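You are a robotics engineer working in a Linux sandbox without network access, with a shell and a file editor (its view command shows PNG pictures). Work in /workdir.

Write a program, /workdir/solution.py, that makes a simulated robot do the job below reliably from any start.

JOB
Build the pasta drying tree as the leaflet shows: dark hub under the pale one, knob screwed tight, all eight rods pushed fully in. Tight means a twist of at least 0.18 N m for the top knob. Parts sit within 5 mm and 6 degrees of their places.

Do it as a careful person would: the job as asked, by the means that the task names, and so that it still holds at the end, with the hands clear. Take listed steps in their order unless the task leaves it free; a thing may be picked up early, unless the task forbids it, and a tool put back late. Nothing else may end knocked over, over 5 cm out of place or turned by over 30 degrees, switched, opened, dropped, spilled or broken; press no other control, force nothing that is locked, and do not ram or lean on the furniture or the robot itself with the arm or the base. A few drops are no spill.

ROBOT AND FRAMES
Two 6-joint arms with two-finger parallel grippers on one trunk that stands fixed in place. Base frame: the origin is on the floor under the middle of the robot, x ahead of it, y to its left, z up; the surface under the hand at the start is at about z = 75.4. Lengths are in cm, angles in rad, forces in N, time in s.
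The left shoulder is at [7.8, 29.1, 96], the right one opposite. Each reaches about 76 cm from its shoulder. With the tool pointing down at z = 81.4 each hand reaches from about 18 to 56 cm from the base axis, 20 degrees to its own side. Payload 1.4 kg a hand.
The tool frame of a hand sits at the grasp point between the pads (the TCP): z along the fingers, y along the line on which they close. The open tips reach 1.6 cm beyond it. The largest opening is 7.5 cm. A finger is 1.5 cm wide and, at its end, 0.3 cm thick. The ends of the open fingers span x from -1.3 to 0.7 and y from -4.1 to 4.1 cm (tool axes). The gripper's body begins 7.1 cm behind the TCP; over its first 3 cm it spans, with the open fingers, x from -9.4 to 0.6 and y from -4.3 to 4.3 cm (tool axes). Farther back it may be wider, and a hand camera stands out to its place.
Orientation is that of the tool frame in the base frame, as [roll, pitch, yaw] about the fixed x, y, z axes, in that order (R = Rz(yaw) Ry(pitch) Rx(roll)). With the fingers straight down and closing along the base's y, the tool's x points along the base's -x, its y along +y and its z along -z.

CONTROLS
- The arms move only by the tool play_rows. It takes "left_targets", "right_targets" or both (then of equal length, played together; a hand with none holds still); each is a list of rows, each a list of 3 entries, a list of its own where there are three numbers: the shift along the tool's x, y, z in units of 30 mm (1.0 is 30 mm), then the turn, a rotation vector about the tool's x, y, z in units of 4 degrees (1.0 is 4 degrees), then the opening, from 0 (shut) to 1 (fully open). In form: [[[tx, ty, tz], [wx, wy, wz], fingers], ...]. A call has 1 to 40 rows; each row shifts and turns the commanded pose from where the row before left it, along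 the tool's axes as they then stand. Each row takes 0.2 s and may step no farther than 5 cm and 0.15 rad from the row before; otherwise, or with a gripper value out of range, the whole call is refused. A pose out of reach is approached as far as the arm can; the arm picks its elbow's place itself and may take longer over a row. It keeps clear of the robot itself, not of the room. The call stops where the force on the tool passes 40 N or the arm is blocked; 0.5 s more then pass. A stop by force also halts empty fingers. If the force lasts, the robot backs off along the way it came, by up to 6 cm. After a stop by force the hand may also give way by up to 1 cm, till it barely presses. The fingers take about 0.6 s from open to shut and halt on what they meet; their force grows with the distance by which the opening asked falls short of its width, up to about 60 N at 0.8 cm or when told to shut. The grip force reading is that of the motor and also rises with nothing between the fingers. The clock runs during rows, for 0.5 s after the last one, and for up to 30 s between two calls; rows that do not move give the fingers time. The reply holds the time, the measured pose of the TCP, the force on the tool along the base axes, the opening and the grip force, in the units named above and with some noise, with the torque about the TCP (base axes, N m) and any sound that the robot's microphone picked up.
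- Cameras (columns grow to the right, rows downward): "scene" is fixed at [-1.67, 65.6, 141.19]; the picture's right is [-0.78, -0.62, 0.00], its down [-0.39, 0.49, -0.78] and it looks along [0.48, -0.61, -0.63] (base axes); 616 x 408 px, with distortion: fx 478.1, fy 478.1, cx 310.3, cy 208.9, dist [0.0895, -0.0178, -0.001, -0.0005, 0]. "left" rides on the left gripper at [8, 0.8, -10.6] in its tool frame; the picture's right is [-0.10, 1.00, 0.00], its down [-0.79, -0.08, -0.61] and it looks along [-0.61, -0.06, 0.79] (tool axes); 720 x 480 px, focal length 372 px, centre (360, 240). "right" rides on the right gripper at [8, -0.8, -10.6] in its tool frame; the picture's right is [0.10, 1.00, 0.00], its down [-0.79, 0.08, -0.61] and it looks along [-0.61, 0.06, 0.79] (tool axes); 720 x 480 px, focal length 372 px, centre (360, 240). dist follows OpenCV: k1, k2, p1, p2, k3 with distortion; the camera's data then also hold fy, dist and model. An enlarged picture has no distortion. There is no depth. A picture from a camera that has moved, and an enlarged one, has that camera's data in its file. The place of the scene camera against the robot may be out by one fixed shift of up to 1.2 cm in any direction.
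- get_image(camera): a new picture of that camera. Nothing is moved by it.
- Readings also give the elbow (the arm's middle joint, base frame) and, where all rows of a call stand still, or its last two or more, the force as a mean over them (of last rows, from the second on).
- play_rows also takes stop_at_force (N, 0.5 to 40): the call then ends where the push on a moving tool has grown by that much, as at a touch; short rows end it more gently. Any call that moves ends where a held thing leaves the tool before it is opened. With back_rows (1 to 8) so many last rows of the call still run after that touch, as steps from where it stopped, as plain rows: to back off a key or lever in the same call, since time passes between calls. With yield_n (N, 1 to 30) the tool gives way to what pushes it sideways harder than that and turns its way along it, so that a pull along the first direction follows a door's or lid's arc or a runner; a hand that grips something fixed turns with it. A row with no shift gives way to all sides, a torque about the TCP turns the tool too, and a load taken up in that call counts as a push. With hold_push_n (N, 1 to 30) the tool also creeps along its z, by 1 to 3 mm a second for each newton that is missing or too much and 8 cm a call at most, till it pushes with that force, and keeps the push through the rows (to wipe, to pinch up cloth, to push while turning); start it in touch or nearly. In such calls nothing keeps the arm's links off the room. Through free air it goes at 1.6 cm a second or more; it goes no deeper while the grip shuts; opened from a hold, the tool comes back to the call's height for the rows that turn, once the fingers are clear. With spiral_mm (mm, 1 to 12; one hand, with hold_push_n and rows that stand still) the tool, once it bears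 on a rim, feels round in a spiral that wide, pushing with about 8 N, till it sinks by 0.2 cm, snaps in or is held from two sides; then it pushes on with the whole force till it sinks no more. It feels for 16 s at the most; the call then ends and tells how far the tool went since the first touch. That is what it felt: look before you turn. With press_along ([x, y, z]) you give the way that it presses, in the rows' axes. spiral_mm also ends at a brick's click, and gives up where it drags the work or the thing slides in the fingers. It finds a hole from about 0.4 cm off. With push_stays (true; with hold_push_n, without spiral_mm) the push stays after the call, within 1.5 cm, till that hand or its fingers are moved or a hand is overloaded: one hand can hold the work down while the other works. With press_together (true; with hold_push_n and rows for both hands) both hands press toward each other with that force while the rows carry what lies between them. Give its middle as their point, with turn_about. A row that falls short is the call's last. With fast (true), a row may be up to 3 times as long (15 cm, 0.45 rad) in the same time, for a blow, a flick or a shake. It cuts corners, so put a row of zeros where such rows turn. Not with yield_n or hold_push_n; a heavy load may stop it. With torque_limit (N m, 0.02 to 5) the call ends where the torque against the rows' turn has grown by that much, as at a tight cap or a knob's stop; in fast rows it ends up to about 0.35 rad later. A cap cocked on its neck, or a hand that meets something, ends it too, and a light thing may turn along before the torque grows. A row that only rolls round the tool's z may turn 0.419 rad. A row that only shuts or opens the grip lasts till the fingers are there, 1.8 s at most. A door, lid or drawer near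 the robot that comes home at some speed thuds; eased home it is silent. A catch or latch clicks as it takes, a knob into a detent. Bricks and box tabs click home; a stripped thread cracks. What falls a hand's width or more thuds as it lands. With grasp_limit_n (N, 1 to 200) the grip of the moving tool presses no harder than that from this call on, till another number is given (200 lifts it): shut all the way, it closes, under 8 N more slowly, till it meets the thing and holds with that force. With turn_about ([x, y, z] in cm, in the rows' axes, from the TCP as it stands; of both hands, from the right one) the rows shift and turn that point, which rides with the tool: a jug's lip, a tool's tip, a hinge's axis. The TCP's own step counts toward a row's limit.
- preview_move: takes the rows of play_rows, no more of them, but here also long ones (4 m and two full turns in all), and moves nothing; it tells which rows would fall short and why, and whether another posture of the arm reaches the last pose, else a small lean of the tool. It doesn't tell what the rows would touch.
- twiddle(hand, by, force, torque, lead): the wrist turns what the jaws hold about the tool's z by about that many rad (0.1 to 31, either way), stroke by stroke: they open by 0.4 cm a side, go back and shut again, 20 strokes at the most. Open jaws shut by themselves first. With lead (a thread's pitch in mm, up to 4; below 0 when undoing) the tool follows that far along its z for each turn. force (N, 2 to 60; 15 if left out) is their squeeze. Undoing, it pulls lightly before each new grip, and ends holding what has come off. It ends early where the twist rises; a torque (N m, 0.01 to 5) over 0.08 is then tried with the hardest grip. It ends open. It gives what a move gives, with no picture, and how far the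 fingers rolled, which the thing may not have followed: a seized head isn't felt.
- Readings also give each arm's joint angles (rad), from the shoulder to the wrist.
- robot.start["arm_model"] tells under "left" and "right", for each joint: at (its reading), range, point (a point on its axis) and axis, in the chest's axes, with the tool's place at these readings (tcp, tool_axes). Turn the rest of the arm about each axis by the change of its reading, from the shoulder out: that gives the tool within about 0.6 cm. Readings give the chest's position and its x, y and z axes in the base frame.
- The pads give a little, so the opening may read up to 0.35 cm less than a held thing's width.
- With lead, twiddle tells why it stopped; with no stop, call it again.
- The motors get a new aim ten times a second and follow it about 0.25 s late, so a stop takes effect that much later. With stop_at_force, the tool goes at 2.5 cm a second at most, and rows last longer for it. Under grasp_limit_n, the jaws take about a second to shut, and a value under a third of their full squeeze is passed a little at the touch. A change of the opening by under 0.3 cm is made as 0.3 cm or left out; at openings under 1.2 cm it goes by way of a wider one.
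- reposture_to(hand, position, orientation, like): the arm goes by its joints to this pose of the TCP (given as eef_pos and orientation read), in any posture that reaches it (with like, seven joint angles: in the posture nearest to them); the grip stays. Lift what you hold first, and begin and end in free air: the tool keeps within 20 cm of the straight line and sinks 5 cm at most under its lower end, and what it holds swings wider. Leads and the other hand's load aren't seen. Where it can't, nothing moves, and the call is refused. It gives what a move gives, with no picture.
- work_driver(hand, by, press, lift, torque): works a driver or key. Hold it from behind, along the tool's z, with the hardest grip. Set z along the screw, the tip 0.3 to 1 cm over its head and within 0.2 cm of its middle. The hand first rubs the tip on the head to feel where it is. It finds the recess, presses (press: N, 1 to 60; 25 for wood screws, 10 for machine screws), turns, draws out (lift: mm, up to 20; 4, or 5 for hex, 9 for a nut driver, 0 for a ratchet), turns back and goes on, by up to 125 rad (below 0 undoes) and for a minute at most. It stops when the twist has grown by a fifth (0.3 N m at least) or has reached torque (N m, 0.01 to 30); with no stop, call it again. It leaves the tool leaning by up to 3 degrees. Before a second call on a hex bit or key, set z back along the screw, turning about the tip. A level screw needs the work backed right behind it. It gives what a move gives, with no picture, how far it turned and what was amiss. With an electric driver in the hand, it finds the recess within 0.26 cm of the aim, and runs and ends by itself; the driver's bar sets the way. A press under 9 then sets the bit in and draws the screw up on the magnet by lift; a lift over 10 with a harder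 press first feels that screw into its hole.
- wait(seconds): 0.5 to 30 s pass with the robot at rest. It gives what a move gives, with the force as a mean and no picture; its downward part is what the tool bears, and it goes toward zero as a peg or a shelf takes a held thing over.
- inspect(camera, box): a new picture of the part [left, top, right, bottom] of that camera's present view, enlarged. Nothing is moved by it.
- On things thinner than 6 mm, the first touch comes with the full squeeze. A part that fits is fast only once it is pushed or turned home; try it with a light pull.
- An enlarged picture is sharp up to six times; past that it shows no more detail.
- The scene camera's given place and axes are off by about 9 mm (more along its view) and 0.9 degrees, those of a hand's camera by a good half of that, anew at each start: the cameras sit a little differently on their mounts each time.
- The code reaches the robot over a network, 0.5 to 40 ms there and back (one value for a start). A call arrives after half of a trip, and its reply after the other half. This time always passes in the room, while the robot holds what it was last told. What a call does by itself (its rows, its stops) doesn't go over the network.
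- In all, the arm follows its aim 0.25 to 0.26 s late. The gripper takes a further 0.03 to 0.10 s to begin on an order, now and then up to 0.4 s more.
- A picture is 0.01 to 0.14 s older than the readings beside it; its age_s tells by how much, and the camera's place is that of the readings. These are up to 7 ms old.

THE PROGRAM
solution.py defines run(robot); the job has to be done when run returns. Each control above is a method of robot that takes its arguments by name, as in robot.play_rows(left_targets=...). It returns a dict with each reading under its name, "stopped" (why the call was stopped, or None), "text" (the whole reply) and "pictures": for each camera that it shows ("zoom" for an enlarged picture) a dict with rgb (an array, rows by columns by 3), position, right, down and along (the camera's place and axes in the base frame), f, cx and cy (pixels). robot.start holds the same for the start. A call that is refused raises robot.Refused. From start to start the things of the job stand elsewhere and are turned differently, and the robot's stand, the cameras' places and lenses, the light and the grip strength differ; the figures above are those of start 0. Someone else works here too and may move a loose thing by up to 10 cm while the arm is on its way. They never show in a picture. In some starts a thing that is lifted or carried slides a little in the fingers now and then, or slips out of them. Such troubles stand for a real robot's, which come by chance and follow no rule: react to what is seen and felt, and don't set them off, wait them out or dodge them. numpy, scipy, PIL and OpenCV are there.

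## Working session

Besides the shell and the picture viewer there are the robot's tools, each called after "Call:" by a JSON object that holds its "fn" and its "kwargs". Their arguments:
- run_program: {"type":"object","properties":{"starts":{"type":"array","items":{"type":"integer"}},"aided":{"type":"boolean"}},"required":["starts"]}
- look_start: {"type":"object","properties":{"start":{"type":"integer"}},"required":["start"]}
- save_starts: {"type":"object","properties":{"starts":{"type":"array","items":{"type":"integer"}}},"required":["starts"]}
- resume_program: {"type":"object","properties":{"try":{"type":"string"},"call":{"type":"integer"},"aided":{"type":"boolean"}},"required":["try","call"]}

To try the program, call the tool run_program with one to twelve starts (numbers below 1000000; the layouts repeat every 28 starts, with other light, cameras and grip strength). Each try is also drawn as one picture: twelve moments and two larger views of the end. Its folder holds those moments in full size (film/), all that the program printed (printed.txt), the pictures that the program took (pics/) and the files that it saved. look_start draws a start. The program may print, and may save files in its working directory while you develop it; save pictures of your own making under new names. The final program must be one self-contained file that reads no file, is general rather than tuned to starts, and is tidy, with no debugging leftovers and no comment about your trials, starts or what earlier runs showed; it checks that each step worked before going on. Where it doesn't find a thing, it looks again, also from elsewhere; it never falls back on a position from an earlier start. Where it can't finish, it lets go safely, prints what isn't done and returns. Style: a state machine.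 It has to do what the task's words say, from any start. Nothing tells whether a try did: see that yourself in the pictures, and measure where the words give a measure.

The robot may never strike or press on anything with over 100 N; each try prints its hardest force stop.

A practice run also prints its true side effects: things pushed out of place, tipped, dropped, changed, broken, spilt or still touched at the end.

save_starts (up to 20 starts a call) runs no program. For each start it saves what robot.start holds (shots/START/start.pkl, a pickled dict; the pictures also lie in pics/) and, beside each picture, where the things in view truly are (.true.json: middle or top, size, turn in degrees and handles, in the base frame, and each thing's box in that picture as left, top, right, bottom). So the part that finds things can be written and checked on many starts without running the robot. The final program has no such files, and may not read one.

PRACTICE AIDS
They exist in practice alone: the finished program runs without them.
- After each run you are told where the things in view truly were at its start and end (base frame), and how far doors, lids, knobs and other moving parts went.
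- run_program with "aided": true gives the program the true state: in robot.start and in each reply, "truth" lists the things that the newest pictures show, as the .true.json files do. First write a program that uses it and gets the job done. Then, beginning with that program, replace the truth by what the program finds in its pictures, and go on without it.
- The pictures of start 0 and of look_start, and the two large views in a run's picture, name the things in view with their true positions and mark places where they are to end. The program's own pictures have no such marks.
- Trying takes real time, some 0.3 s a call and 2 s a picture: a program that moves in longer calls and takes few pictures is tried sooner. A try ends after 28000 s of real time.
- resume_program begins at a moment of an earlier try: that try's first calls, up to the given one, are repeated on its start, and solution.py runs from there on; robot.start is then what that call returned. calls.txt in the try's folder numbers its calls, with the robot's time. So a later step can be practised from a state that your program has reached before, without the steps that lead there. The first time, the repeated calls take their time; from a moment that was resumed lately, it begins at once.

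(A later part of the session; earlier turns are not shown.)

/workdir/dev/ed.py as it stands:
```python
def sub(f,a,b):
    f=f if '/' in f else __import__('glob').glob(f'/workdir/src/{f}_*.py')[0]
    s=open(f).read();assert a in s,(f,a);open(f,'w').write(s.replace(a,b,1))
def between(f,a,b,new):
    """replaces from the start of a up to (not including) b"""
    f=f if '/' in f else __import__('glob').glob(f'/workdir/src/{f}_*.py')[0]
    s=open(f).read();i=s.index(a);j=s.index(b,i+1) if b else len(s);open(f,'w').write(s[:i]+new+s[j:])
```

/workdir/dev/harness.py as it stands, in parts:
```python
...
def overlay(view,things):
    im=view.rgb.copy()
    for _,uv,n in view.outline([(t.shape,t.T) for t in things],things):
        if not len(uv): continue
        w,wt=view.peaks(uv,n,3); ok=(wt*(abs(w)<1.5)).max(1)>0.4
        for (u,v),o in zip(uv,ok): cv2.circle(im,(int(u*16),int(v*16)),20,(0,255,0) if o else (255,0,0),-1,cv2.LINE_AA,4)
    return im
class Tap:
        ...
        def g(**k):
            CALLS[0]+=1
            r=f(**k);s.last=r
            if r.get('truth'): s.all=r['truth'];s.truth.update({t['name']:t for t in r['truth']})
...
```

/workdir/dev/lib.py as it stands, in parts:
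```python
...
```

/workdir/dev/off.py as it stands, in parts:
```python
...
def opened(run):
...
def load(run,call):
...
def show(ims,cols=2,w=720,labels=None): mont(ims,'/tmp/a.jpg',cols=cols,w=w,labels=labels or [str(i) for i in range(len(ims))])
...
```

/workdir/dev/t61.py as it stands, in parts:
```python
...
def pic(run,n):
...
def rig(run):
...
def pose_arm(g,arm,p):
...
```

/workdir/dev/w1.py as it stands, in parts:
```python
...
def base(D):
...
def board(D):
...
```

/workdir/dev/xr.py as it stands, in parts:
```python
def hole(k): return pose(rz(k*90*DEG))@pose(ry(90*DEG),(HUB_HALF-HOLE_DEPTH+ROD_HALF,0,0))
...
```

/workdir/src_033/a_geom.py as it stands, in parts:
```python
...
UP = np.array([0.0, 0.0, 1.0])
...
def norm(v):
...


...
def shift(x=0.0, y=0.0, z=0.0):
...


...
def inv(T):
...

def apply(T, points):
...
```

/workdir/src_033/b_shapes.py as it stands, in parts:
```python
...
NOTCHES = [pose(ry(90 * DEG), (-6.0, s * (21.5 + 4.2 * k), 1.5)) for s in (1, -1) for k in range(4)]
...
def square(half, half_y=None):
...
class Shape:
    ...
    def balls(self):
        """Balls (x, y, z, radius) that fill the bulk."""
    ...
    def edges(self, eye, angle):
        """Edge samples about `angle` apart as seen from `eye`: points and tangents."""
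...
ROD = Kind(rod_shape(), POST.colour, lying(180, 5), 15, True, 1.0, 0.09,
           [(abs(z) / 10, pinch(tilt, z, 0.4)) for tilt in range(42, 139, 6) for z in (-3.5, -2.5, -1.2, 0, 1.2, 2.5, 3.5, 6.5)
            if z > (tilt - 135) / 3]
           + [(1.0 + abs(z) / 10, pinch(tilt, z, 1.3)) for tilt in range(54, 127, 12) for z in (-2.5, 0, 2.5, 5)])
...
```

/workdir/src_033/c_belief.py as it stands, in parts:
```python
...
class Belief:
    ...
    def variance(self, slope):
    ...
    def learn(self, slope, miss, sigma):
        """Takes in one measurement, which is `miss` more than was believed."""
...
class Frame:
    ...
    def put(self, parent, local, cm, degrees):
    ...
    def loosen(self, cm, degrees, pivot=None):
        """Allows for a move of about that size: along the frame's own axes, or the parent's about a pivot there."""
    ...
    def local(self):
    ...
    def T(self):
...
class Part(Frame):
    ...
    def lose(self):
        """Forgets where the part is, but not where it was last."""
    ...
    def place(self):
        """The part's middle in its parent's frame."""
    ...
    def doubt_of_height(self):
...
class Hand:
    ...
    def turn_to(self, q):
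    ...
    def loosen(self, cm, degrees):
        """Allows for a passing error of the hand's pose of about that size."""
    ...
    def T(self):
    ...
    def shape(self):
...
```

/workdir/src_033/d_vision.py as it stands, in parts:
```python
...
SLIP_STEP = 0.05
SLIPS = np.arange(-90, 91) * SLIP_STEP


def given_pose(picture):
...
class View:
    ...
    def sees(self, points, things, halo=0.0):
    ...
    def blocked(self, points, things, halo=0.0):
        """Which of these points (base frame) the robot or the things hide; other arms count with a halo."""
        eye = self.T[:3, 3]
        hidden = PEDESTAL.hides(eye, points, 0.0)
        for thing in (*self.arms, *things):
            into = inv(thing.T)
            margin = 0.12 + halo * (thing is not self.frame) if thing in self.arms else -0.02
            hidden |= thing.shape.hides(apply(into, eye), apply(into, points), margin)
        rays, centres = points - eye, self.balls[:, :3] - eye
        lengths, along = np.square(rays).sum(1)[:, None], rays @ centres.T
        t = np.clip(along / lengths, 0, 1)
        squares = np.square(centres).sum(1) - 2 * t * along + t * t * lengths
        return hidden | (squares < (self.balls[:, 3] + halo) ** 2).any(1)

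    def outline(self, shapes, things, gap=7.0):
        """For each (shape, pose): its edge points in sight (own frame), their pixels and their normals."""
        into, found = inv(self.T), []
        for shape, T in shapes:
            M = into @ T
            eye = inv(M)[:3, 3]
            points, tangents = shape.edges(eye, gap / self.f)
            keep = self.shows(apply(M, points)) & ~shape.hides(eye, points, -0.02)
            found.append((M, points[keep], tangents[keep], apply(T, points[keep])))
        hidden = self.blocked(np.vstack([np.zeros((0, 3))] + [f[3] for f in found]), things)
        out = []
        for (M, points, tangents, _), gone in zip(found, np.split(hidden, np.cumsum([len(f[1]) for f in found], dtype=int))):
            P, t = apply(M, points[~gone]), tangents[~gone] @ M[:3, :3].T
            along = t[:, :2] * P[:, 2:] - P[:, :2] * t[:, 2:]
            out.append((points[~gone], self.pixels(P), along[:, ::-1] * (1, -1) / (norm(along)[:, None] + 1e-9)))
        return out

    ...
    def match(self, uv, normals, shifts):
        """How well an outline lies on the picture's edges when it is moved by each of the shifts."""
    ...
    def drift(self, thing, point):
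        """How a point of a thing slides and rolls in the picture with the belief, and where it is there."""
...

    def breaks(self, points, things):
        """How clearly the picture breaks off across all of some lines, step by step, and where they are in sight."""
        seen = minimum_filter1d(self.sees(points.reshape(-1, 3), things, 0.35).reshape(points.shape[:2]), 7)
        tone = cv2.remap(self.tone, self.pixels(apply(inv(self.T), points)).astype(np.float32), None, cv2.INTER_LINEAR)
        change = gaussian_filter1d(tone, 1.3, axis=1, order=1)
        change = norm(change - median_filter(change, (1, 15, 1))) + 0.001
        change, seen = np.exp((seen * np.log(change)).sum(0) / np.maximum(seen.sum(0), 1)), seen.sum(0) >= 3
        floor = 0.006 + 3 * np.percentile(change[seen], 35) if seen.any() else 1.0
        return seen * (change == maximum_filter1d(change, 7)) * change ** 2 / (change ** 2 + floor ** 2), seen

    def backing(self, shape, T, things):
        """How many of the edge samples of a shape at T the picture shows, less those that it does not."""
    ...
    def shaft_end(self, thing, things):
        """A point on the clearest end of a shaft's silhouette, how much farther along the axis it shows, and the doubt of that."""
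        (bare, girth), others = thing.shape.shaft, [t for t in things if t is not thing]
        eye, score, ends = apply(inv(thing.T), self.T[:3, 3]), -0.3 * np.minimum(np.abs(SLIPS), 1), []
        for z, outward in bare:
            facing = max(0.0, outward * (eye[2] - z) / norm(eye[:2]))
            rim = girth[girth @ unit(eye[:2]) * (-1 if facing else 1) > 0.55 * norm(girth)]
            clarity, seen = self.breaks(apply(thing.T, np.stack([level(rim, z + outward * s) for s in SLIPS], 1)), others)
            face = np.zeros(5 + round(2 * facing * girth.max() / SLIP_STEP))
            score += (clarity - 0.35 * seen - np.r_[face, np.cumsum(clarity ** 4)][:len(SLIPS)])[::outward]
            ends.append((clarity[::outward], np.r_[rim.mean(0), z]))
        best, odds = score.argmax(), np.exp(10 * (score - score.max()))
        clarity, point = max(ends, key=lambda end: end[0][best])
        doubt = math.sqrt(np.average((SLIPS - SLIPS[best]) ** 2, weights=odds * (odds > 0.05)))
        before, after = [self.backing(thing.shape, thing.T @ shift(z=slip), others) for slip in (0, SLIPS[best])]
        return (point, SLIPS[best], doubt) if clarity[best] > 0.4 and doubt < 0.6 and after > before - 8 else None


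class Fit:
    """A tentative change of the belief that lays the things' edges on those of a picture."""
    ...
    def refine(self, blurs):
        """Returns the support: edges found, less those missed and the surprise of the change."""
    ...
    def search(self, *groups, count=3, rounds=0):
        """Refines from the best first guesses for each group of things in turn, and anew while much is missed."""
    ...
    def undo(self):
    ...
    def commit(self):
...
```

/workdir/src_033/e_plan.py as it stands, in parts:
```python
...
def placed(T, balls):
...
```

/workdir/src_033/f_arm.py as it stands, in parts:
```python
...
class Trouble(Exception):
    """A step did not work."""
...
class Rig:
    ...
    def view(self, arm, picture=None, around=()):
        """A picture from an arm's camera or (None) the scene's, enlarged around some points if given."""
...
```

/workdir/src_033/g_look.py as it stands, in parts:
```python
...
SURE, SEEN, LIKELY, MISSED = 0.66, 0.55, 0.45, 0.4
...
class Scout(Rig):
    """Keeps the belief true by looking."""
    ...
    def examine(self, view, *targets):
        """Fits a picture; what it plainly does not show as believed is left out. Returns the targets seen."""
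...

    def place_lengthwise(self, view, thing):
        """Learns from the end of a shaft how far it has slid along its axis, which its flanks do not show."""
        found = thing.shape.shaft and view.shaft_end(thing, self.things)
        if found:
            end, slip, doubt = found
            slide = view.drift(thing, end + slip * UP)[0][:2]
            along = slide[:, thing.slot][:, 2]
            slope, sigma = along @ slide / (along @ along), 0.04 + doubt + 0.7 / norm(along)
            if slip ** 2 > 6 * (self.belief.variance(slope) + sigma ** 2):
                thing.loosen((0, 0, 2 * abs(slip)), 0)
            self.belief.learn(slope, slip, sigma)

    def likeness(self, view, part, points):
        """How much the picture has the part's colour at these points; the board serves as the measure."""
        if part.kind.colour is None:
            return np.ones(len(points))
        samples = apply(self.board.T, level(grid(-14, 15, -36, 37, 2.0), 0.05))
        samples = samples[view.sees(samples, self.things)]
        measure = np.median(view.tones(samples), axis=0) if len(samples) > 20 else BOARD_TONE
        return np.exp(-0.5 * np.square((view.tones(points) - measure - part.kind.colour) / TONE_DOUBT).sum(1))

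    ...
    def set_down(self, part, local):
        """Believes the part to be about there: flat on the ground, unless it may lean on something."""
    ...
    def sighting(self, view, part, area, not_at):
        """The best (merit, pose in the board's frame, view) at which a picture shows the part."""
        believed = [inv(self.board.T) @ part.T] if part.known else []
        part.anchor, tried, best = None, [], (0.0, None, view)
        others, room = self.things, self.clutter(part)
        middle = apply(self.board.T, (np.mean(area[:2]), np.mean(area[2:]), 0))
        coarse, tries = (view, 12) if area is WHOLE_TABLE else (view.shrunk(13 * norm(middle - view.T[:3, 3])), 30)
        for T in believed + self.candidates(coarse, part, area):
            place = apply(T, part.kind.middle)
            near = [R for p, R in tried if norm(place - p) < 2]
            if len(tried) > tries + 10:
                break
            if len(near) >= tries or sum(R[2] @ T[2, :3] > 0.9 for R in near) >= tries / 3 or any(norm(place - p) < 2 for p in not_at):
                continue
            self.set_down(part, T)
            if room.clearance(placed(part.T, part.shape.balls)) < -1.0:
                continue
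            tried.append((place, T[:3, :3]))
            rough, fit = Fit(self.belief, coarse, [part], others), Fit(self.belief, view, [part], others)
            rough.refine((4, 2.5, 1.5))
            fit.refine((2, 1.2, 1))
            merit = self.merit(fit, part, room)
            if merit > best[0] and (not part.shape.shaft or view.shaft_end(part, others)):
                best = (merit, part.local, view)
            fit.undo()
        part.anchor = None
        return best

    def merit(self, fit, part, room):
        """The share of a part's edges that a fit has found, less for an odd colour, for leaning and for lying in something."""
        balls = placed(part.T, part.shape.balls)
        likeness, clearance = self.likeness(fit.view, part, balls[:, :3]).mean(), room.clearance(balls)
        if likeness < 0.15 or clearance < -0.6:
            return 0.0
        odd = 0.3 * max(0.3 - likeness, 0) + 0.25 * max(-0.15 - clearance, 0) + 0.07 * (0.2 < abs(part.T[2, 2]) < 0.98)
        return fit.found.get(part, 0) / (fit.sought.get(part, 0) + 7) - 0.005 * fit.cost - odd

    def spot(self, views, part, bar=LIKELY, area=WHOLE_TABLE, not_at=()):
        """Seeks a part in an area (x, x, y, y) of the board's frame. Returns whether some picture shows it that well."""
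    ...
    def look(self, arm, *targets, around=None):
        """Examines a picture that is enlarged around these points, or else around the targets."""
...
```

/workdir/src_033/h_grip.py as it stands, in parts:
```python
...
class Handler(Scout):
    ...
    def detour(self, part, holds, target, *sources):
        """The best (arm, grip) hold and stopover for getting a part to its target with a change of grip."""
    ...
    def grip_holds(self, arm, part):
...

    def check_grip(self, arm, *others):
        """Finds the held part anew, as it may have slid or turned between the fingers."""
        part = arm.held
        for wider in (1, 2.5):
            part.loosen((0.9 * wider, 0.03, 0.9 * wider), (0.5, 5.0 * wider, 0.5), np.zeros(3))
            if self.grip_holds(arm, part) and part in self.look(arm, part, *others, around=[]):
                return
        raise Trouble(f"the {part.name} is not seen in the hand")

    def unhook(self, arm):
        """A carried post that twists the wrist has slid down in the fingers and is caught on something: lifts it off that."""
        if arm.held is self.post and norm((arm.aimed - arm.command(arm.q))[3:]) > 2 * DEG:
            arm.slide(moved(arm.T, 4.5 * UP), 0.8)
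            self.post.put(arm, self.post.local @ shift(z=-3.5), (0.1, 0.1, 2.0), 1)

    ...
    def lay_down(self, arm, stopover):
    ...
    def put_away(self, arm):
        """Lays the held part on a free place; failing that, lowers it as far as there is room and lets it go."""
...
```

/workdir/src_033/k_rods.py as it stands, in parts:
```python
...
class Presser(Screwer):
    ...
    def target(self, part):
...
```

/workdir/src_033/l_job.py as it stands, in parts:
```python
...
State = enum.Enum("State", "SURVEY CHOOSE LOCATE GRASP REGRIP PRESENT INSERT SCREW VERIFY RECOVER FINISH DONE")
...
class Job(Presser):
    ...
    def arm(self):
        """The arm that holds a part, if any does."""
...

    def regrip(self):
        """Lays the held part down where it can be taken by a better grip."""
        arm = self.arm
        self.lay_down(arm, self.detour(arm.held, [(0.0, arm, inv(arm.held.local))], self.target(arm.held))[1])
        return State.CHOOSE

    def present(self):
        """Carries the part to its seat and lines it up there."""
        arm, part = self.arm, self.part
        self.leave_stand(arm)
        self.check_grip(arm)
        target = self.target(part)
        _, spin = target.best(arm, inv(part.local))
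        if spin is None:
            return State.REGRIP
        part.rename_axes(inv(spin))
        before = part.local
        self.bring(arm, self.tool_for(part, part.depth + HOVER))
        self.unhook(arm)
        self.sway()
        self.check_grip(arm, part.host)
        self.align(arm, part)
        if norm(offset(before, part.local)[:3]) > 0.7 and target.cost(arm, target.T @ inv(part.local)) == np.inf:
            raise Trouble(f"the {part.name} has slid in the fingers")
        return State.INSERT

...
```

```bash
cd /workdir/dev && python3 - <<'E'
from ed import *
between('d','        rays, centres = points - eye, self.balls[:, :3] - eye','    def outline(', '''        return hidden | self.behind(points, self.balls + (0, 0, 0, halo))

    def behind(self, points, balls):
        """Which of these points lie in or behind some of the balls."""
        rays, centres = points - self.T[:3, 3], balls[:, :3] - self.T[:3, 3]
        lengths, along = np.square(rays).sum(1)[:, None], rays @ centres.T
        t = np.clip(along / lengths, 0, 1)
        return (np.square(centres).sum(1) - 2 * t * along + t * t * lengths < balls[:, 3] ** 2).any(1)

''')
sub('d','''    def breaks(self, points, things):
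        """How clearly the picture breaks off across all of some lines, step by step, and where they are in sight."""
        seen = minimum_filter1d(self.sees(points.reshape(-1, 3), things, 0.35).reshape(points.shape[:2]), 7)
''','''    def breaks(self, points, things):
        """How clearly the picture breaks off across all of some lines, step by step, and where they are in sight.

        The shadow between shut fingertips would pass for a break, so it counts as out of sight.
        """
        shadows = np.array([placed(arm.T, FINGERTIP_SHADOW)[0] for arm in self.arms if arm.held]).reshape(-1, 4)
        seen = self.sees(points.reshape(-1, 3), things, 0.35) & ~self.behind(points.reshape(-1, 3), shadows)
        seen = minimum_filter1d(seen.reshape(points.shape[:2]), 7)
''')
sub('d','SLIPS = np.arange(-90, 91) * SLIP_STEP\n','SLIPS = np.arange(-90, 91) * SLIP_STEP\nFINGERTIP_SHADOW = np.array([[0.0, 0.0, 0.4, 1.1]])\n')
sub('d','''        for z, outward in bare:
''','''        score -= 0.35 * (thing.parent in self.arms) * np.maximum(np.abs(SLIPS) - 2.2, 0)
        for z, outward in bare:
''')
E
grep -n "def placed" -A4 ../src/*.py; for tz in "108 -1.2" "108 0" "120 0" "120 -1.2"; do echo $tz; python3 t61.py 033_start183 left $tz 569 571 587 590; done
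cd /workdir/dev && python3 t62.py 027_start11 026_start78 > /tmp/c1.txt 2>&1 & cd /workdir/dev && python3 t62.py 027_start12 > /tmp/c2.txt 2>&1; wait; cat /tmp/c1.txt /tmp/c2.txt
```

```text
../src/e_plan.py:6:def placed(T, balls):
../src/e_plan.py-7-    return np.c_[apply(T, balls[:, :3]), balls[:, 3]]
../src/e_plan.py-8-
../src/e_plan.py-9-
../src/e_plan.py-10-def space_between(a, b):
108 -1.2
569 True [-0.16  0.08 -0.05 -0.59  7.63  0.01] tcp in rod [-0.05 -0.07 -1.29] tilt 115.62977199415324 0.9125809201827668
571 True [ 1.09 -0.06 -0.69  0.68  3.96  0.07] tcp in rod [-1.09 -0.02 -0.68] tilt 119.59289512663769 1.0354360006407155
587 True [-0.02 -0.01  0.15  0.19  0.3   0.01] tcp in rod [-1.07 -0.02 -0.84] tilt 119.88814863139118 1.3241060995542988
590 True [-0.7   0.   -0.17  0.13  0.08  0.02] tcp in rod [-0.37 -0.02 -0.67] tilt 119.96854145402826 1.5922357178593978
108 0
569 True [-0.3   0.07 -0.03 -0.39  8.73  0.  ] tcp in rod [-0.07 -0.07 -0.1 ] tilt 116.72767778928952 0.9127498562511731
571 True [ 0.78 -0.03  0.05  0.34  2.35  0.04] tcp in rod [-0.84 -0.04 -0.19] tilt 119.07889759702748 1.030162960326563
587 True [ 0.15 -0.01  0.26  0.22  0.5   0.01] tcp in rod [-0.99 -0.03 -0.45] tilt 119.57606000815971 1.335640782076115
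590 True [-0.71  0.   -0.17  0.08 -0.53  0.01] tcp in rod [-0.28 -0.03 -0.28] tilt 119.04682038597983 1.6027711149804842
120 0
569 True [-0.12  0.04  0.   -0.   -0.77  0.  ] tcp in rod [-0.23 -0.04 -0.2 ] tilt 119.23175594318573 0.912558924491368
571 True [ 0.57 -0.02 -0.22  0.19 -0.5  -0.01] tcp in rod [-0.8  -0.02  0.03] tilt 118.73193262825792 0.9923572118711677
587 True [ 0.25 -0.    0.14  0.12  1.49 -0.01] tcp in rod [-1.05 -0.02 -0.14] tilt 120.22235583427687 1.3104597982204225
590 True [-0.72  0.01 -0.03  0.05 -0.6   0.02] tcp in rod [-0.34 -0.02 -0.1 ] tilt 119.62660878289515 1.587411436094944
120 -1.2
569 True [-0.12  0.04  0.   -0.04 -0.55  0.  ] tcp in rod [-0.24 -0.04 -1.4 ] tilt 119.44653767334495 0.9124984417070799
571 True [ 0.67 -0.02  0.    0.11  0.53 -0.  ] tcp in rod [-0.9  -0.03 -1.41] tilt 119.97773376776853 1.2814999769550064
587 True [ 0.16 -0.01  0.01  0.19 -0.16 -0.01] tcp in rod [-1.07 -0.02 -1.42] tilt 119.8199627472451 1.5664674326792358
590 True [-0.14  0.01 -0.07 -0.02  5.59 -0.  ] tcp in rod [-0.8  -0.02 -1.43] tilt 125.40726656180978 1.8056842704058205
own s0: good 113 none 78 off 4 BAD 1 | s-1.3: good 72 none 108 off 11 BAD 5 | s1.3: good 73 none 111 off 12 BAD 0 | s-3: good 31 none 144 off 10 BAD 11 | s3: good 36 none 152 off 5 BAD 3
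helper s0: good 101 none 52 off 1 BAD 0 | s-1.3: good 99 none 53 off 2 BAD 0 | s1.3: good 101 none 52 off 1 BAD 0 | s-3: good 89 none 64 off 1 BAD 0 | s3: good 72 none 80 off 1 BAD 1
scene s0: good 17 none 7 off 0 BAD 0 | s-1.3: good 15 none 8 off 1 BAD 0 | s1.3: good 19 none 5 off 0 BAD 0 | s-3: good 14 none 8 off 0 BAD 2 | s3: good 18 none 6 off 0 BAD 0
027_start116 539 own s0 -> -1.6
027_start116 539 own s-1.3 -> -1.6
027_start118 477 own s-1.3 -> -1.7
027_start118 483 own s-1.3 -> -1.7
027_start119 428 own s-1.3 -> -1.8
027_start119 434 own s-1.3 -> -1.8
own s0: good 104 none 59 off 6 BAD 1 | s-1.3: good 70 none 81 off 15 BAD 4 | s1.3: good 66 none 81 off 21 BAD 2 | s-3: good 43 none 116 off 3 BAD 8 | s3: good 40 none 121 off 6 BAD 3
helper s0: good 82 none 38 off 1 BAD 1 | s-1.3: good 79 none 41 off 1 BAD 1 | s1.3: good 80 none 39 off 2 BAD 1 | s-3: good 71 none 51 off 0 BAD 0 | s3: good 57 none 64 off 0 BAD 1
scene s0: good 12 none 9 off 0 BAD 0 | s-1.3: good 12 none 9 off 0 BAD 0 | s1.3: good 10 none 11 off 0 BAD 0 | s-3: good 8 none 13 off 0 BAD 0 | s3: good 7 none 14 off 0 BAD 0
027_start122 465 own s1.3 -> 1.9
027_start122 728 own s1.3 -> 1.7
027_start124 441 own s-1.3 -> -1.8
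027_start124 447 own s-1.3 -> -1.9
027_start124 457 own s0 -> -2.1
027_start124 457 own s-1.3 -> -2.2
027_start124 458 helper s0 -> 1.8
027_start124 458 helper s-1.3 -> 1.8
027_start124 458 helper s1.3 -> 1.8
027_start124 461 own s-1.3 -> -1.8
```

```bash
cd /workdir/dev && cat > t63.py <<'E'
"""first helper look of each PRESENT of a rod: is the end found?"""
from off import *
import sys,re,collections
ims=[];labels=[];n=0
for run in sys.argv[1:]:
  for d in sorted(glob.glob(f'/workdir/runs/{run}*')):
    name=os.path.basename(d);first=False;calls=[];grips=[]
    for l in open(d+'/printed.txt'):
        m=re.match(r'== (\w+)',l)
        if m: first=m[1]=='PRESENT'
        m=re.match(r'  #(\d+) look (\w+) f(\d+).*\| (.*)',l)
        if m and first and 'rod' in m[4] and m[3]!='372': calls.append(int(m[1]));first=False
    for c in calls:
        try: g,v=load(name,c)
        except KeyError: continue
        arm=g.arm
        if not arm or arm.held.kind is not ROD: continue
        rod=arm.held;pl=Scout.place_lengthwise;Scout.place_lengthwise=lambda *a:None
        seen=rod in g.examine(v,rod.host,rod);Scout.place_lengthwise=pl
        f=seen and v.shaft_end(rod,g.things);n+=1
        grips.append(f"{np.degrees(np.arccos(-rod.local[2,2])):.0f}/{inv(rod.local)[2,3]:.1f}{'' if f else '*'}")
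        if not f: ims.append(overlay(v,[rod]));labels.append(f'{name} {c} {seen}')
    print(name,' '.join(grips));opened.cache_clear()
print(len(ims),'of',n);show(ims[:15],3,480,labels[:15])
E
python3 t63.py 027
```

```text
027_start112 113/-0.1 48/0.2 49/0.1 66/-0.4 90/2.3 102/0.3 42/-1.0 48/0.2
027_start114 101/0.1 42/-1.0 91/0.1 54/0.1 90/0.2 90/-0.0 42/-1.1 48/-1.0
027_start116 102/-0.1 79/0.1 78/0.4 66/-1.3 90/-0.2 90/-0.1 66/-0.9 65/-1.1
027_start117 107/-0.2 90/-0.2 90/-0.1 54/-0.1 90/-0.1 102/-0.3 41/-0.9 42/-0.7
027_start118 114/-0.1 90/0.1 49/0.3 60/0.2 96/0.3 84/1.3 48/0.2 42/-1.0
027_start119 114/-0.0 48/0.3 49/0.2 61/0.5 102/-0.4 85/1.1 48/0.3 42/-0.9
027_start120 102/-0.5 72/0.5 84/0.0 66/0.4 90/0.0 90/-0.1 66/-1.0 66/-1.3*
027_start121 114/-0.0 48/0.2 49/0.3 60/-0.2 96/-0.2 96/-0.1 48/0.2 48/0.0
027_start122 114/-0.2 114/-0.6 48/0.5 48/0.3 60/0.1 96/0.0 90/2.6 48/0.2 43/-1.0
027_start124 114/-2.1 49/0.4 48/0.4 48/0.1 84/1.2 102/0.2 42/-0.9 48/0.1
027_start126 102/-0.2 78/0.3 78/-0.0 72/-0.3 90/-0.0 89/-0.3 66/-1.0 65/-1.1
027_start129 101/-0.3 90/-0.0 79/0.0 59/0.4 90/-0.2 89/-0.1 42/-0.7 55/0.3
1 of 97
```

View /tmp/a.jpg

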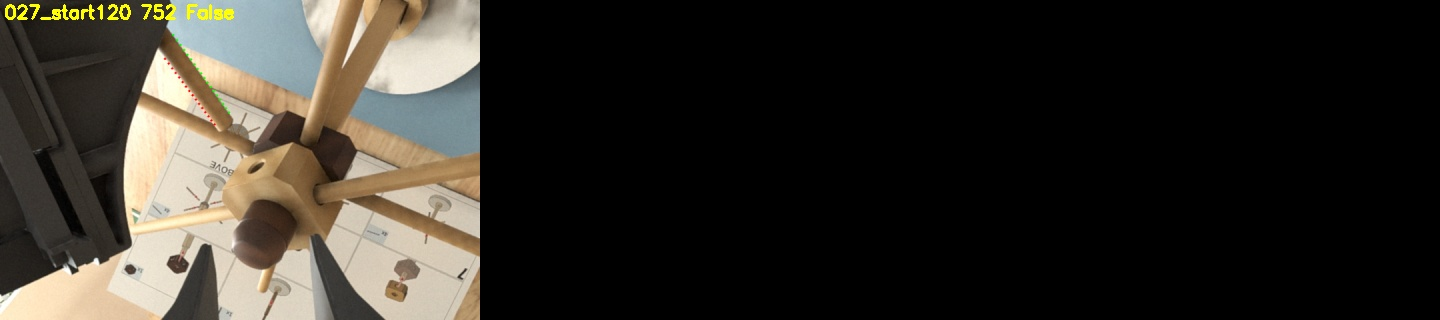

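```bash
cd /workdir/dev && cat > t64.py <<'E'
"""183: re-finding the tipped rod"""
from t61 import *
run='033_start183';g=rig(run);arm=g.right;g.left.turn_to(g.left.aside);arm.gap=2.9
g.board.put(None,shift(42,13,76.6),0.05,0.05);g.base.put(g.board,shift(1.1,-0.1,0),0.1,1)
for k in (2,3,6,7): g.rods[k].put(g.board,NOTCHES[k],(0.02,0.04,0.3),0.15*ROD.turns)
ims=[]
def at(n):
    p=pic(run,n);pose_arm(g,arm,p);return g.view(arm,p)
for n in ('608','614','616','600','608','614'):
    v=at(n);f=Fit(g.belief,v,g.things);f.search(f.things,count=5,rounds=3);print(n,f.overall)
    f.commit() if f.overall>0.65 else f.undo()
rod=g.rods[1];g.failures=2
def say(t): print(t,rod.known and (rod.T[:3,3],rod.T[:3,2],rod.doubt_of_height()))
v=at('608');g.examine(v);g.spot([v],rod);say('608');ims.append(overlay(v,g.things));rod.lose()
v=at('614');g.examine(v);g.spot([v],rod);say('614');ims.append(overlay(v,g.things))
v=at('616');g.examine(v);x,y,_=rod.place
v=at('617');g.spot([v],rod,SURE-0.04,(x-3,x+3,y-3,y+3));say('617');ims.append(overlay(v,g.things))
v=at('620');rod.loosen((0.3, 0.3, 0.03), (0.3, 0.3, 2), rod.place);print(g.examine(v,rod));say('620');ims.append(overlay(v,g.things))
print('tcp',arm.T[:3,3],arm.T[:3,2],(arm.T@shift(z=4.5))[:3,3])
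show(ims)
E
python3 t64.py
```

```text
608 0.8644343
614 0.9120132
616 0.8811093
600 0.8161001
608 0.8531253
614 0.9056655
608 False
614 (array([38.86, -8.43, 78.1 ]), array([-1.  ,  0.05,  0.  ]), 0.08965755052332805)
617 (array([38.84, -8.33, 78.1 ]), array([-1.  ,  0.08, -0.  ]), 0.05952814845056348)
[<lib.Part object at 0x7fa9d572d8c0>]
620 (array([38.74, -8.48, 78.1 ]), array([-1.  ,  0.01,  0.  ]), 0.10771443559637749)
tcp [35.6  -8.18 81.77] [ 0.66 -0.05 -0.75] [38.58 -8.41 78.41]
```

View /tmp/a.jpg

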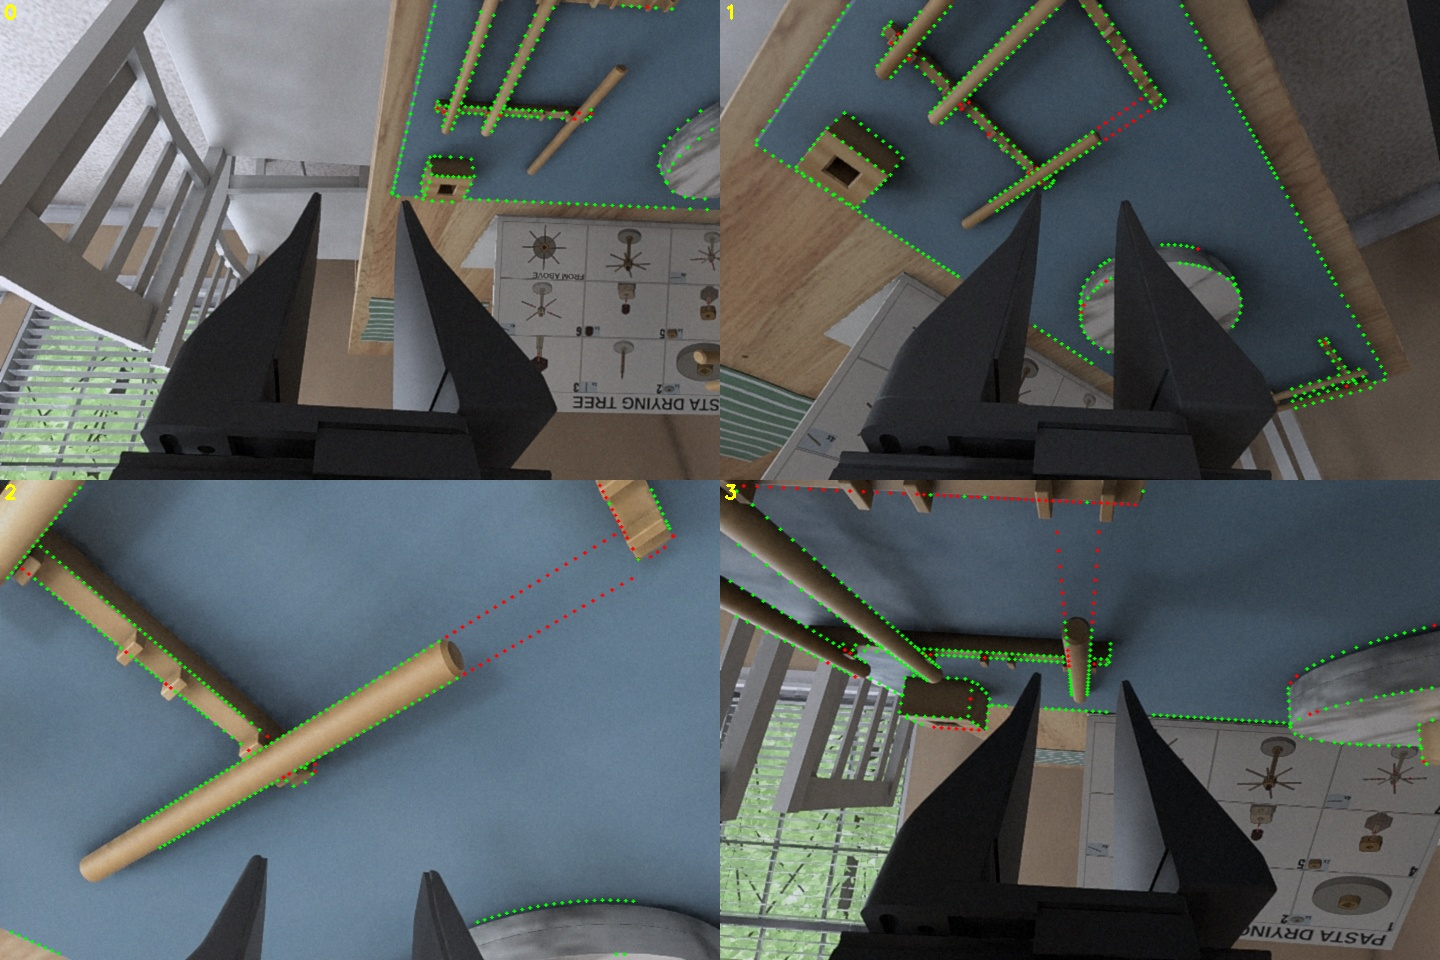

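```bash
cd /workdir && cat dev/xd.py; cat dev/q.sh; for s in 124 139; do echo "#### $s"; grep -E "^(==|!!|> spot|> seen|> take|DROP|drop)" runs/032_start$s/printed.txt | awk '/rod/{f=1} f' | cut -c1-230 | head -70; done
```

```text
# drops parts on purpose while they are carried
_bring=Job.bring;DROPPED=set();DR=[None]
def bring(g,arm,T):
    p=arm.held
    if DR[0] is None: DR[0]=np.random.default_rng(int(g.robot.start['pictures']['scene']['rgb'].sum()))
    if p and p not in DROPPED:
        DROPPED.add(p)
        if DR[0].random()<(1.0 if p.kind is ROD else 0.5):
            q,=arm.postures([T]);g.make_way(arm,arm.bulk(q))
            corners=route(arm.q,q,arm.rest,arm.clearance(),1.2,g.rng)
            rows=arm.led(arm.paced(corners));frac=DR[0].choice([0,0.15,0.4,0.8]);n=int(frac*len(rows))
            if n: arm.play(rows[:n])
            arm.open_to(p.kind.width+1.2);g.call('wait',seconds=1.0);arm.shut();g.call('wait',seconds=1.0);g.robot.get_image(camera='scene')
            print('!! DROPPED',p.name,frac,'from',p.T[:3,3],[(t['centre'],t['yaw'],t['tilt']) for t in g.robot.all if p.name.split()[0 if 'hub' in p.name or 'rod' in p.name else -1] in t['name'] and (p.kind is not ROD or abs(t['yaw'])>1 or abs(t['centre'][2]-78.1)>.05)])
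            arm.relax();raise Trouble('a move was cut short: dropped')
    _bring(g,arm,T)
Job.bring=bring
_choose=Job.choose
Job.choose=lambda s:State.FINISH if sum(p.fitted for p in s.parts)>=7 else _choose(s)
PATIENCE=30
#!/bin/bash
# q.sh RUN [pattern] [width]
for d in /workdir/runs/$1*; do echo "### $(basename $d)"; awk '/^  #[0-9]+/{n=substr($1,2)+0} /^(==|!!|>|not in|the tree)/{print n": "$0}' $d/printed.txt | grep -E "${2:-!!}" | sed 's/\[ */[/g; s/ *\]/]/g; s/  */ /g' | cut -c1-${3:-150}; done
#### 124
== LOCATE rod 5 call 404 t749 wall 1555
== GRASP rod 5 call 404 t749 wall 1555
> take rod 5 right z[ 0.41  0.01 -0.91]
== PRESENT rod 5 call 410 t762 wall 1578
!! DROPPED rod 5 0.8 from [60.93  7.15 95.8 ] [([61.6, 14.6, 77.1], -35.0, 22)]
!! TROUBLE PRESENT a move was cut short: dropped
== RECOVER rod 5 call 418 t772 wall 1596 T:post[48.0,8.0,92.0]y-91t0 dark[48.0,8.0,100.7]y-93t0 pale[48.0,8.0,103.5]y-138t0 knob[48.0,8.0,106.5]y154t0 base[48.0,8.0,78.9]y-90t0
== LOCATE rod 5 call 425 t782 wall 1607
> seen_in_seat rod 5 True h 0.50+-0.50 T:dark[48.0,8.0,100.7]y-93t0 base[48.0,8.0,78.9]y-90t0
!! TROUBLE VERIFY the rod 5 stands 0.50 cm out of its seat
== RECOVER rod 5 call 431 t800 wall 1645 T:post[48.0,8.0,92.0]y-91t0 dark[48.0,8.0,100.7]y-93t0 pale[48.0,8.0,103.5]y-138t0 knob[48.0,8.0,106.5]y154t0 base[48.0,8.0,78.9]y-90t0
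== GRASP rod 5 call 437 t811 wall 1657
!! TROUBLE GRASP the fingers missed the rod 5
== RECOVER rod 5 call 442 t825 wall 1674 T:post[48.0,8.0,92.0]y-91t0 dark[48.0,8.0,100.7]y-93t0 pale[48.0,8.0,103.5]y-138t0 knob[48.0,8.0,106.5]y154t0 base[48.0,8.0,78.9]y-90t0
== GRASP rod 5 call 450 t836 wall 1688
!! TROUBLE GRASP the rod 5 is not where it was
== RECOVER rod 5 call 453 t843 wall 1699 T:post[48.0,8.0,92.0]y-91t0 dark[48.0,8.0,100.7]y-93t0 pale[48.0,8.0,103.5]y-138t0 knob[48.0,8.0,106.5]y154t0 base[48.0,8.0,78.9]y-90t0
== LOCATE rod 5 call 459 t853 wall 1711
> seen_in_seat rod 5 False  T:dark[48.0,8.0,100.7]y-93t0 base[48.0,8.0,78.9]y-90t0
> spot rod 5 True [ 41.29 -25.89  78.17] z[0.98 0.16 0.08]
> spot rod 5 False 
> spot rod 5 True [40.78 52.45 75.89] z[-1.   -0.03  0.  ]
> spot rod 5 False 
> spot rod 5 False 
> spot rod 5 False 
> spot rod 5 True [61.08 15.69 77.28] z[-0.82  0.56  0.07]
> spot rod 5 True [61.12 15.64 77.17] z[-0.84  0.55  0.02]
== GRASP rod 5 call 481 t913 wall 1815
> take rod 5 left z[ 0.42 -0.28 -0.86]
== PRESENT rod 5 call 489 t933 wall 1862
!! TROUBLE PRESENT the rod 5 could not be lined up
== RECOVER rod 5 call 513 t974 wall 1956 T:post[48.0,8.0,92.0]y-91t0 dark[48.0,8.0,100.7]y-93t0 pale[48.0,8.0,103.5]y-138t0 rod[59.1,7.7,100.7]y-3t102 knob[48.0,8.0,106.5]y154t0 base[48.0,8.0,78.9]y-90t0
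== PRESENT rod 5 call 520 t984 wall 1973
!! TROUBLE PRESENT the rod 5 could not be lined up
== RECOVER rod 5 call 545 t1028 wall 2068 T:post[48.0,8.0,92.0]y-91t0 dark[48.0,8.0,100.7]y-93t0 pale[48.0,8.0,103.5]y-138t0 rod[59.6,7.7,100.4]y-3t87 knob[48.0,8.0,106.5]y154t0 base[48.0,8.0,78.9]y-90t0
== PRESENT rod 5 call 552 t1037 wall 2085
!! TROUBLE PRESENT the rod 5 could not be lined up
== RECOVER rod 5 call 576 t1075 wall 2167 T:post[48.0,8.0,92.0]y-91t0 dark[48.0,8.0,100.7]y-93t0 pale[48.0,8.0,103.5]y-138t0 rod[59.3,7.3,100.8]y-3t87 knob[48.0,8.0,106.5]y154t0 base[48.0,8.0,78.9]y-90t0
== REGRIP rod 5 call 583 t1084 wall 2182
== LOCATE rod 5 call 590 t1107 wall 2222
== FINISH rod 5 call 590 t1107 wall 2222 T:post[48.0,8.0,92.0]y-91t0 dark[48.0,8.0,100.7]y-93t0 pale[48.0,8.0,103.5]y-138t0 knob[48.0,8.0,106.5]y154t0 base[48.0,8.0,78.9]y-90t0
#### 139
== LOCATE rod 5 call 432 t786 wall 1676
== GRASP rod 5 call 432 t786 wall 1676
> take rod 5 right z[ 0.5  -0.   -0.87]
== PRESENT rod 5 call 438 t800 wall 1699
!! DROPPED rod 5 0.4 from [54.29 -1.67 83.68] [([54.0, -5.0, 77.1], -5.0, 7)]
!! TROUBLE PRESENT a move was cut short: dropped
== RECOVER rod 5 call 446 t811 wall 1720 T:post[53.0,8.0,92.0]y-92t0 dark[53.0,8.0,100.7]y-92t0 pale[53.0,8.0,103.5]y-137t0 knob[53.0,8.0,106.5]y-31t0 base[53.0,8.0,78.9]y-90t0
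== LOCATE rod 5 call 453 t821 wall 1730
> spot rod 5 True [52.64 -4.48 76.79] z[ 1.   -0.05 -0.  ]
> spot rod 5 True [54.01 -4.69 76.81] z[-1.    0.07  0.  ]
== GRASP rod 5 call 457 t830 wall 1750
> take rod 5 right z[ 0.21 -0.01 -0.98]
== PRESENT rod 5 call 463 t847 wall 1774
== REGRIP rod 5 call 464 t847 wall 1776
== LOCATE rod 5 call 471 t863 wall 1809
== GRASP rod 5 call 471 t863 wall 1809
> take rod 5 right z[ 0.5   0.01 -0.87]
== PRESENT rod 5 call 477 t875 wall 1829
== INSERT rod 5 call 487 t899 wall 1880
> seen_in_seat rod 5 True h -0.25+-0.18 T:dark[53.4,8.0,100.7]y-90t1 rod[62.4,7.7,100.5]y-2t89 base[53.0,8.0,78.9]y-90t0
== LOCATE rod 6 call 531 t962 wall 2080
== GRASP rod 6 call 531 t962 wall 2080
> take rod 6 right z[ 0.67  0.   -0.74]
== PRESENT rod 6 call 537 t976 wall 2107
!! DROPPED rod 6 0.8 from [54.34 -7.83 95.92] [([62.5, 7.7, 100.5], -2.0, 89), ([58.9, -7.7, 77.1], 78.0, 87)]
!! TROUBLE PRESENT a move was cut short: dropped
== RECOVER rod 6 call 545 t989 wall 2131 T:post[53.2,8.0,92.0]y-90t1 dark[53.4,8.0,100.7]y-90t1 pale[53.5,8.0,103.5]y-135t1 rod[62.5,7.7,100.5]y-2t89 knob[53.5,8.0,106.5]y-29t1 base[53.0,8.0,78.9]y-90t0
== LOCATE rod 6 call 552 t1001 wall 2144
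> spot rod 6 True [58.81 -7.13 76.8 ] z[0.21 0.98 0.  ]
> spot rod 6 True [58.93 -7.46 76.8 ] z[0.21 0.98 0.  ]
== GRASP rod 6 call 556 t1009 wall 2160
!! TROUBLE GRASP no grip gets the rod 6 to its place
== RECOVER rod 6 call 556 t1009 wall 2168 T:post[53.2,8.0,92.0]y-90t1 dark[53.4,8.0,100.7]y-90t1 pale[53.5,8.0,103.5]y-135t1 knob[53.5,8.0,106.5]y-29t1 base[53.0,8.0,78.9]y-90t0
== LOCATE rod 6 call 562 t1026 wall 2184
== GRASP rod 6 call 562 t1026 wall 2184
!! TROUBLE GRASP no grip gets the rod 6 to its place
== RECOVER rod 6 call 562 t1026 wall 2193 T:post[53.2,8.0,92.0]y-90t1 dark[53.4,8.0,100.7]y-90t1 pale[53.5,8.0,103.5]y-135t1 knob[53.5,8.0,106.5]y-29t1 base[53.0,8.0,78.9]y-90t0
== LOCATE rod 6 call 568 t1039 wall 2206
== GRASP rod 6 call 568 t1039 wall 2206
!! TROUBLE GRASP no grip gets the rod 6 to its place
== RECOVER rod 6 call 568 t1039 wall 2213 T:post[53.2,8.0,92.0]y-90t1 dark[53.4,8.0,100.7]y-90t1 pale[53.5,8.0,103.5]y-135t1 knob[53.5,8.0,106.5]y-29t1 base[53.0,8.0,78.9]y-90t0
== LOCATE rod 6 call 574 t1051 wall 2227
== GRASP rod 6 call 574 t1051 wall 2227
> take rod 6 right z[ 0.05  0.21 -0.98]
== PRESENT rod 6 call 580 t1078 wall 2274
== REGRIP rod 6 call 581 t1078 wall 2276
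== LOCATE rod 6 call 588 t1099 wall 2313
== GRASP rod 6 call 588 t1099 wall 2313
> take rod 6 right z[ 0. -0. -1.]
== PRESENT rod 6 call 594 t1140 wall 2379
== REGRIP rod 6 call 595 t1140 wall 2383
== LOCATE rod 6 call 602 t1164 wall 2430
== GRASP rod 6 call 602 t1164 wall 2430
> take rod 6 right z[ 0.59  0.   -0.81]
== FINISH rod 6 call 608 t1176 wall 2446 T:post[53.2,8.0,92.0]y-90t1 dark[53.4,8.0,100.7]y-90t1 pale[53.5,8.0,103.5]y-135t1 rod[46.0,-17.7,80.1]y0t90 knob[53.5,8.0,106.5]y-29t1 base[53.0,8.0,78.9]y-90t0
```

```bash
cd /workdir/dev && python3 - <<'E'
from ed import *
between('g','    def place_lengthwise(','    def likeness(','''    def place_lengthwise(self, view, thing):
        """Learns from the end of a shaft how far it has slid along its axis; a glancing view tells little."""
        found = thing.shape.shaft and view.shaft_end(thing, self.things)
        if found:
            end, slip, doubt = found
            slide, ray = view.drift(thing, end + slip * UP)[0][:2], apply(inv(thing.T), view.T[:3, 3]) - end
            along, glancing = slide[:, thing.slot][:, 2], max(abs(ray[2]) / norm(ray[:2]) - 1.5, 0.0)
            slope, sigma = along @ slide / (along @ along), 0.04 + doubt + 0.7 / norm(along) + 0.4 * glancing
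            if slip ** 2 > 6 * (self.belief.variance(slope) + sigma ** 2):
                thing.loosen((0, 0, 2 * abs(slip)), 0)
            self.belief.learn(slope, slip, sigma)

''')
sub('g','''            tried.append((place, T[:3, :3]))
''','''            tried.append((place, T[:3, :3]))
            if part.shape.shaft:
                self.slide_onto_flanks(coarse, part, others)
''')
sub('g','''    def merit(self, fit, part, room):
''','''    def slide_onto_flanks(self, view, part, others):
        """Believes a lying shaft as far along its axis as lays most of it on the picture's edges."""
        fit = Fit(self.belief, view, [part], others)
        fit.refine((4, 2.5, 1.5))
        slip = max(range(-8, 9), key=lambda z: view.backing(part.shape, part.T @ shift(z=z), others) - abs(z))
        local = part.local @ shift(z=slip)
        fit.undo()
        if slip:
            self.set_down(part, local)

    def merit(self, fit, part, room):
''')
between('h','    def check_grip(','    def unhook(','''    def check_grip(self, arm, *others):
        """Finds the held part anew, as it may have slid or turned between the fingers.

        A rod may point at the hand's own camera; it is then left to the cameras that watch it at its hole.
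        """
        part = arm.held
        for wider in (1, 2.5):
            part.loosen((0.9 * wider, 0.03, 0.9 * wider), (0.5, 5.0 * wider, 0.5), np.zeros(3))
            if self.grip_holds(arm, part) and (part in self.look(arm, part, *others, around=[]) or part.kind is ROD):
                return
        raise Trouble(f"the {part.name} is not seen in the hand")

''')
between('l','    def regrip(','    def present(','''    def regrip(self):
        """Lays the held part down where it can be taken by a better grip; after many failures, on any free place."""
        arm = self.arm
        try:
            _, stopover = self.detour(arm.held, [(0.0, arm, inv(arm.held.local))], self.target(arm.held))
        except Trouble:
            if self.failures < 6:
                raise
            self.put_away(arm)
        else:
            self.lay_down(arm, stopover)
        return State.CHOOSE

''')
E
python3 t64.py
```

```text
608 0.8644343
614 0.9120132
616 0.8811093
600 0.8161001
608 0.8531253
614 0.9056655
608 (array([43.47, -8.73, 78.1 ]), array([-0.99,  0.1 ,  0.  ]), 0.19687442060917673)
614 (array([43.09, -8.66, 78.1 ]), array([-1.  ,  0.05,  0.  ]), 0.22611901713161606)
617 (array([43.07, -8.65, 78.1 ]), array([-1.  ,  0.07,  0.01]), 0.19321874515156437)
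[<lib.Part object at 0x7f2579cfd8c0>]
620 (array([43.08, -8.52, 78.1 ]), array([-1.  ,  0.01,  0.01]), 0.35682858753039465)
tcp [35.6  -8.18 81.78] [ 0.66 -0.05 -0.75] [38.57 -8.42 78.41]
```

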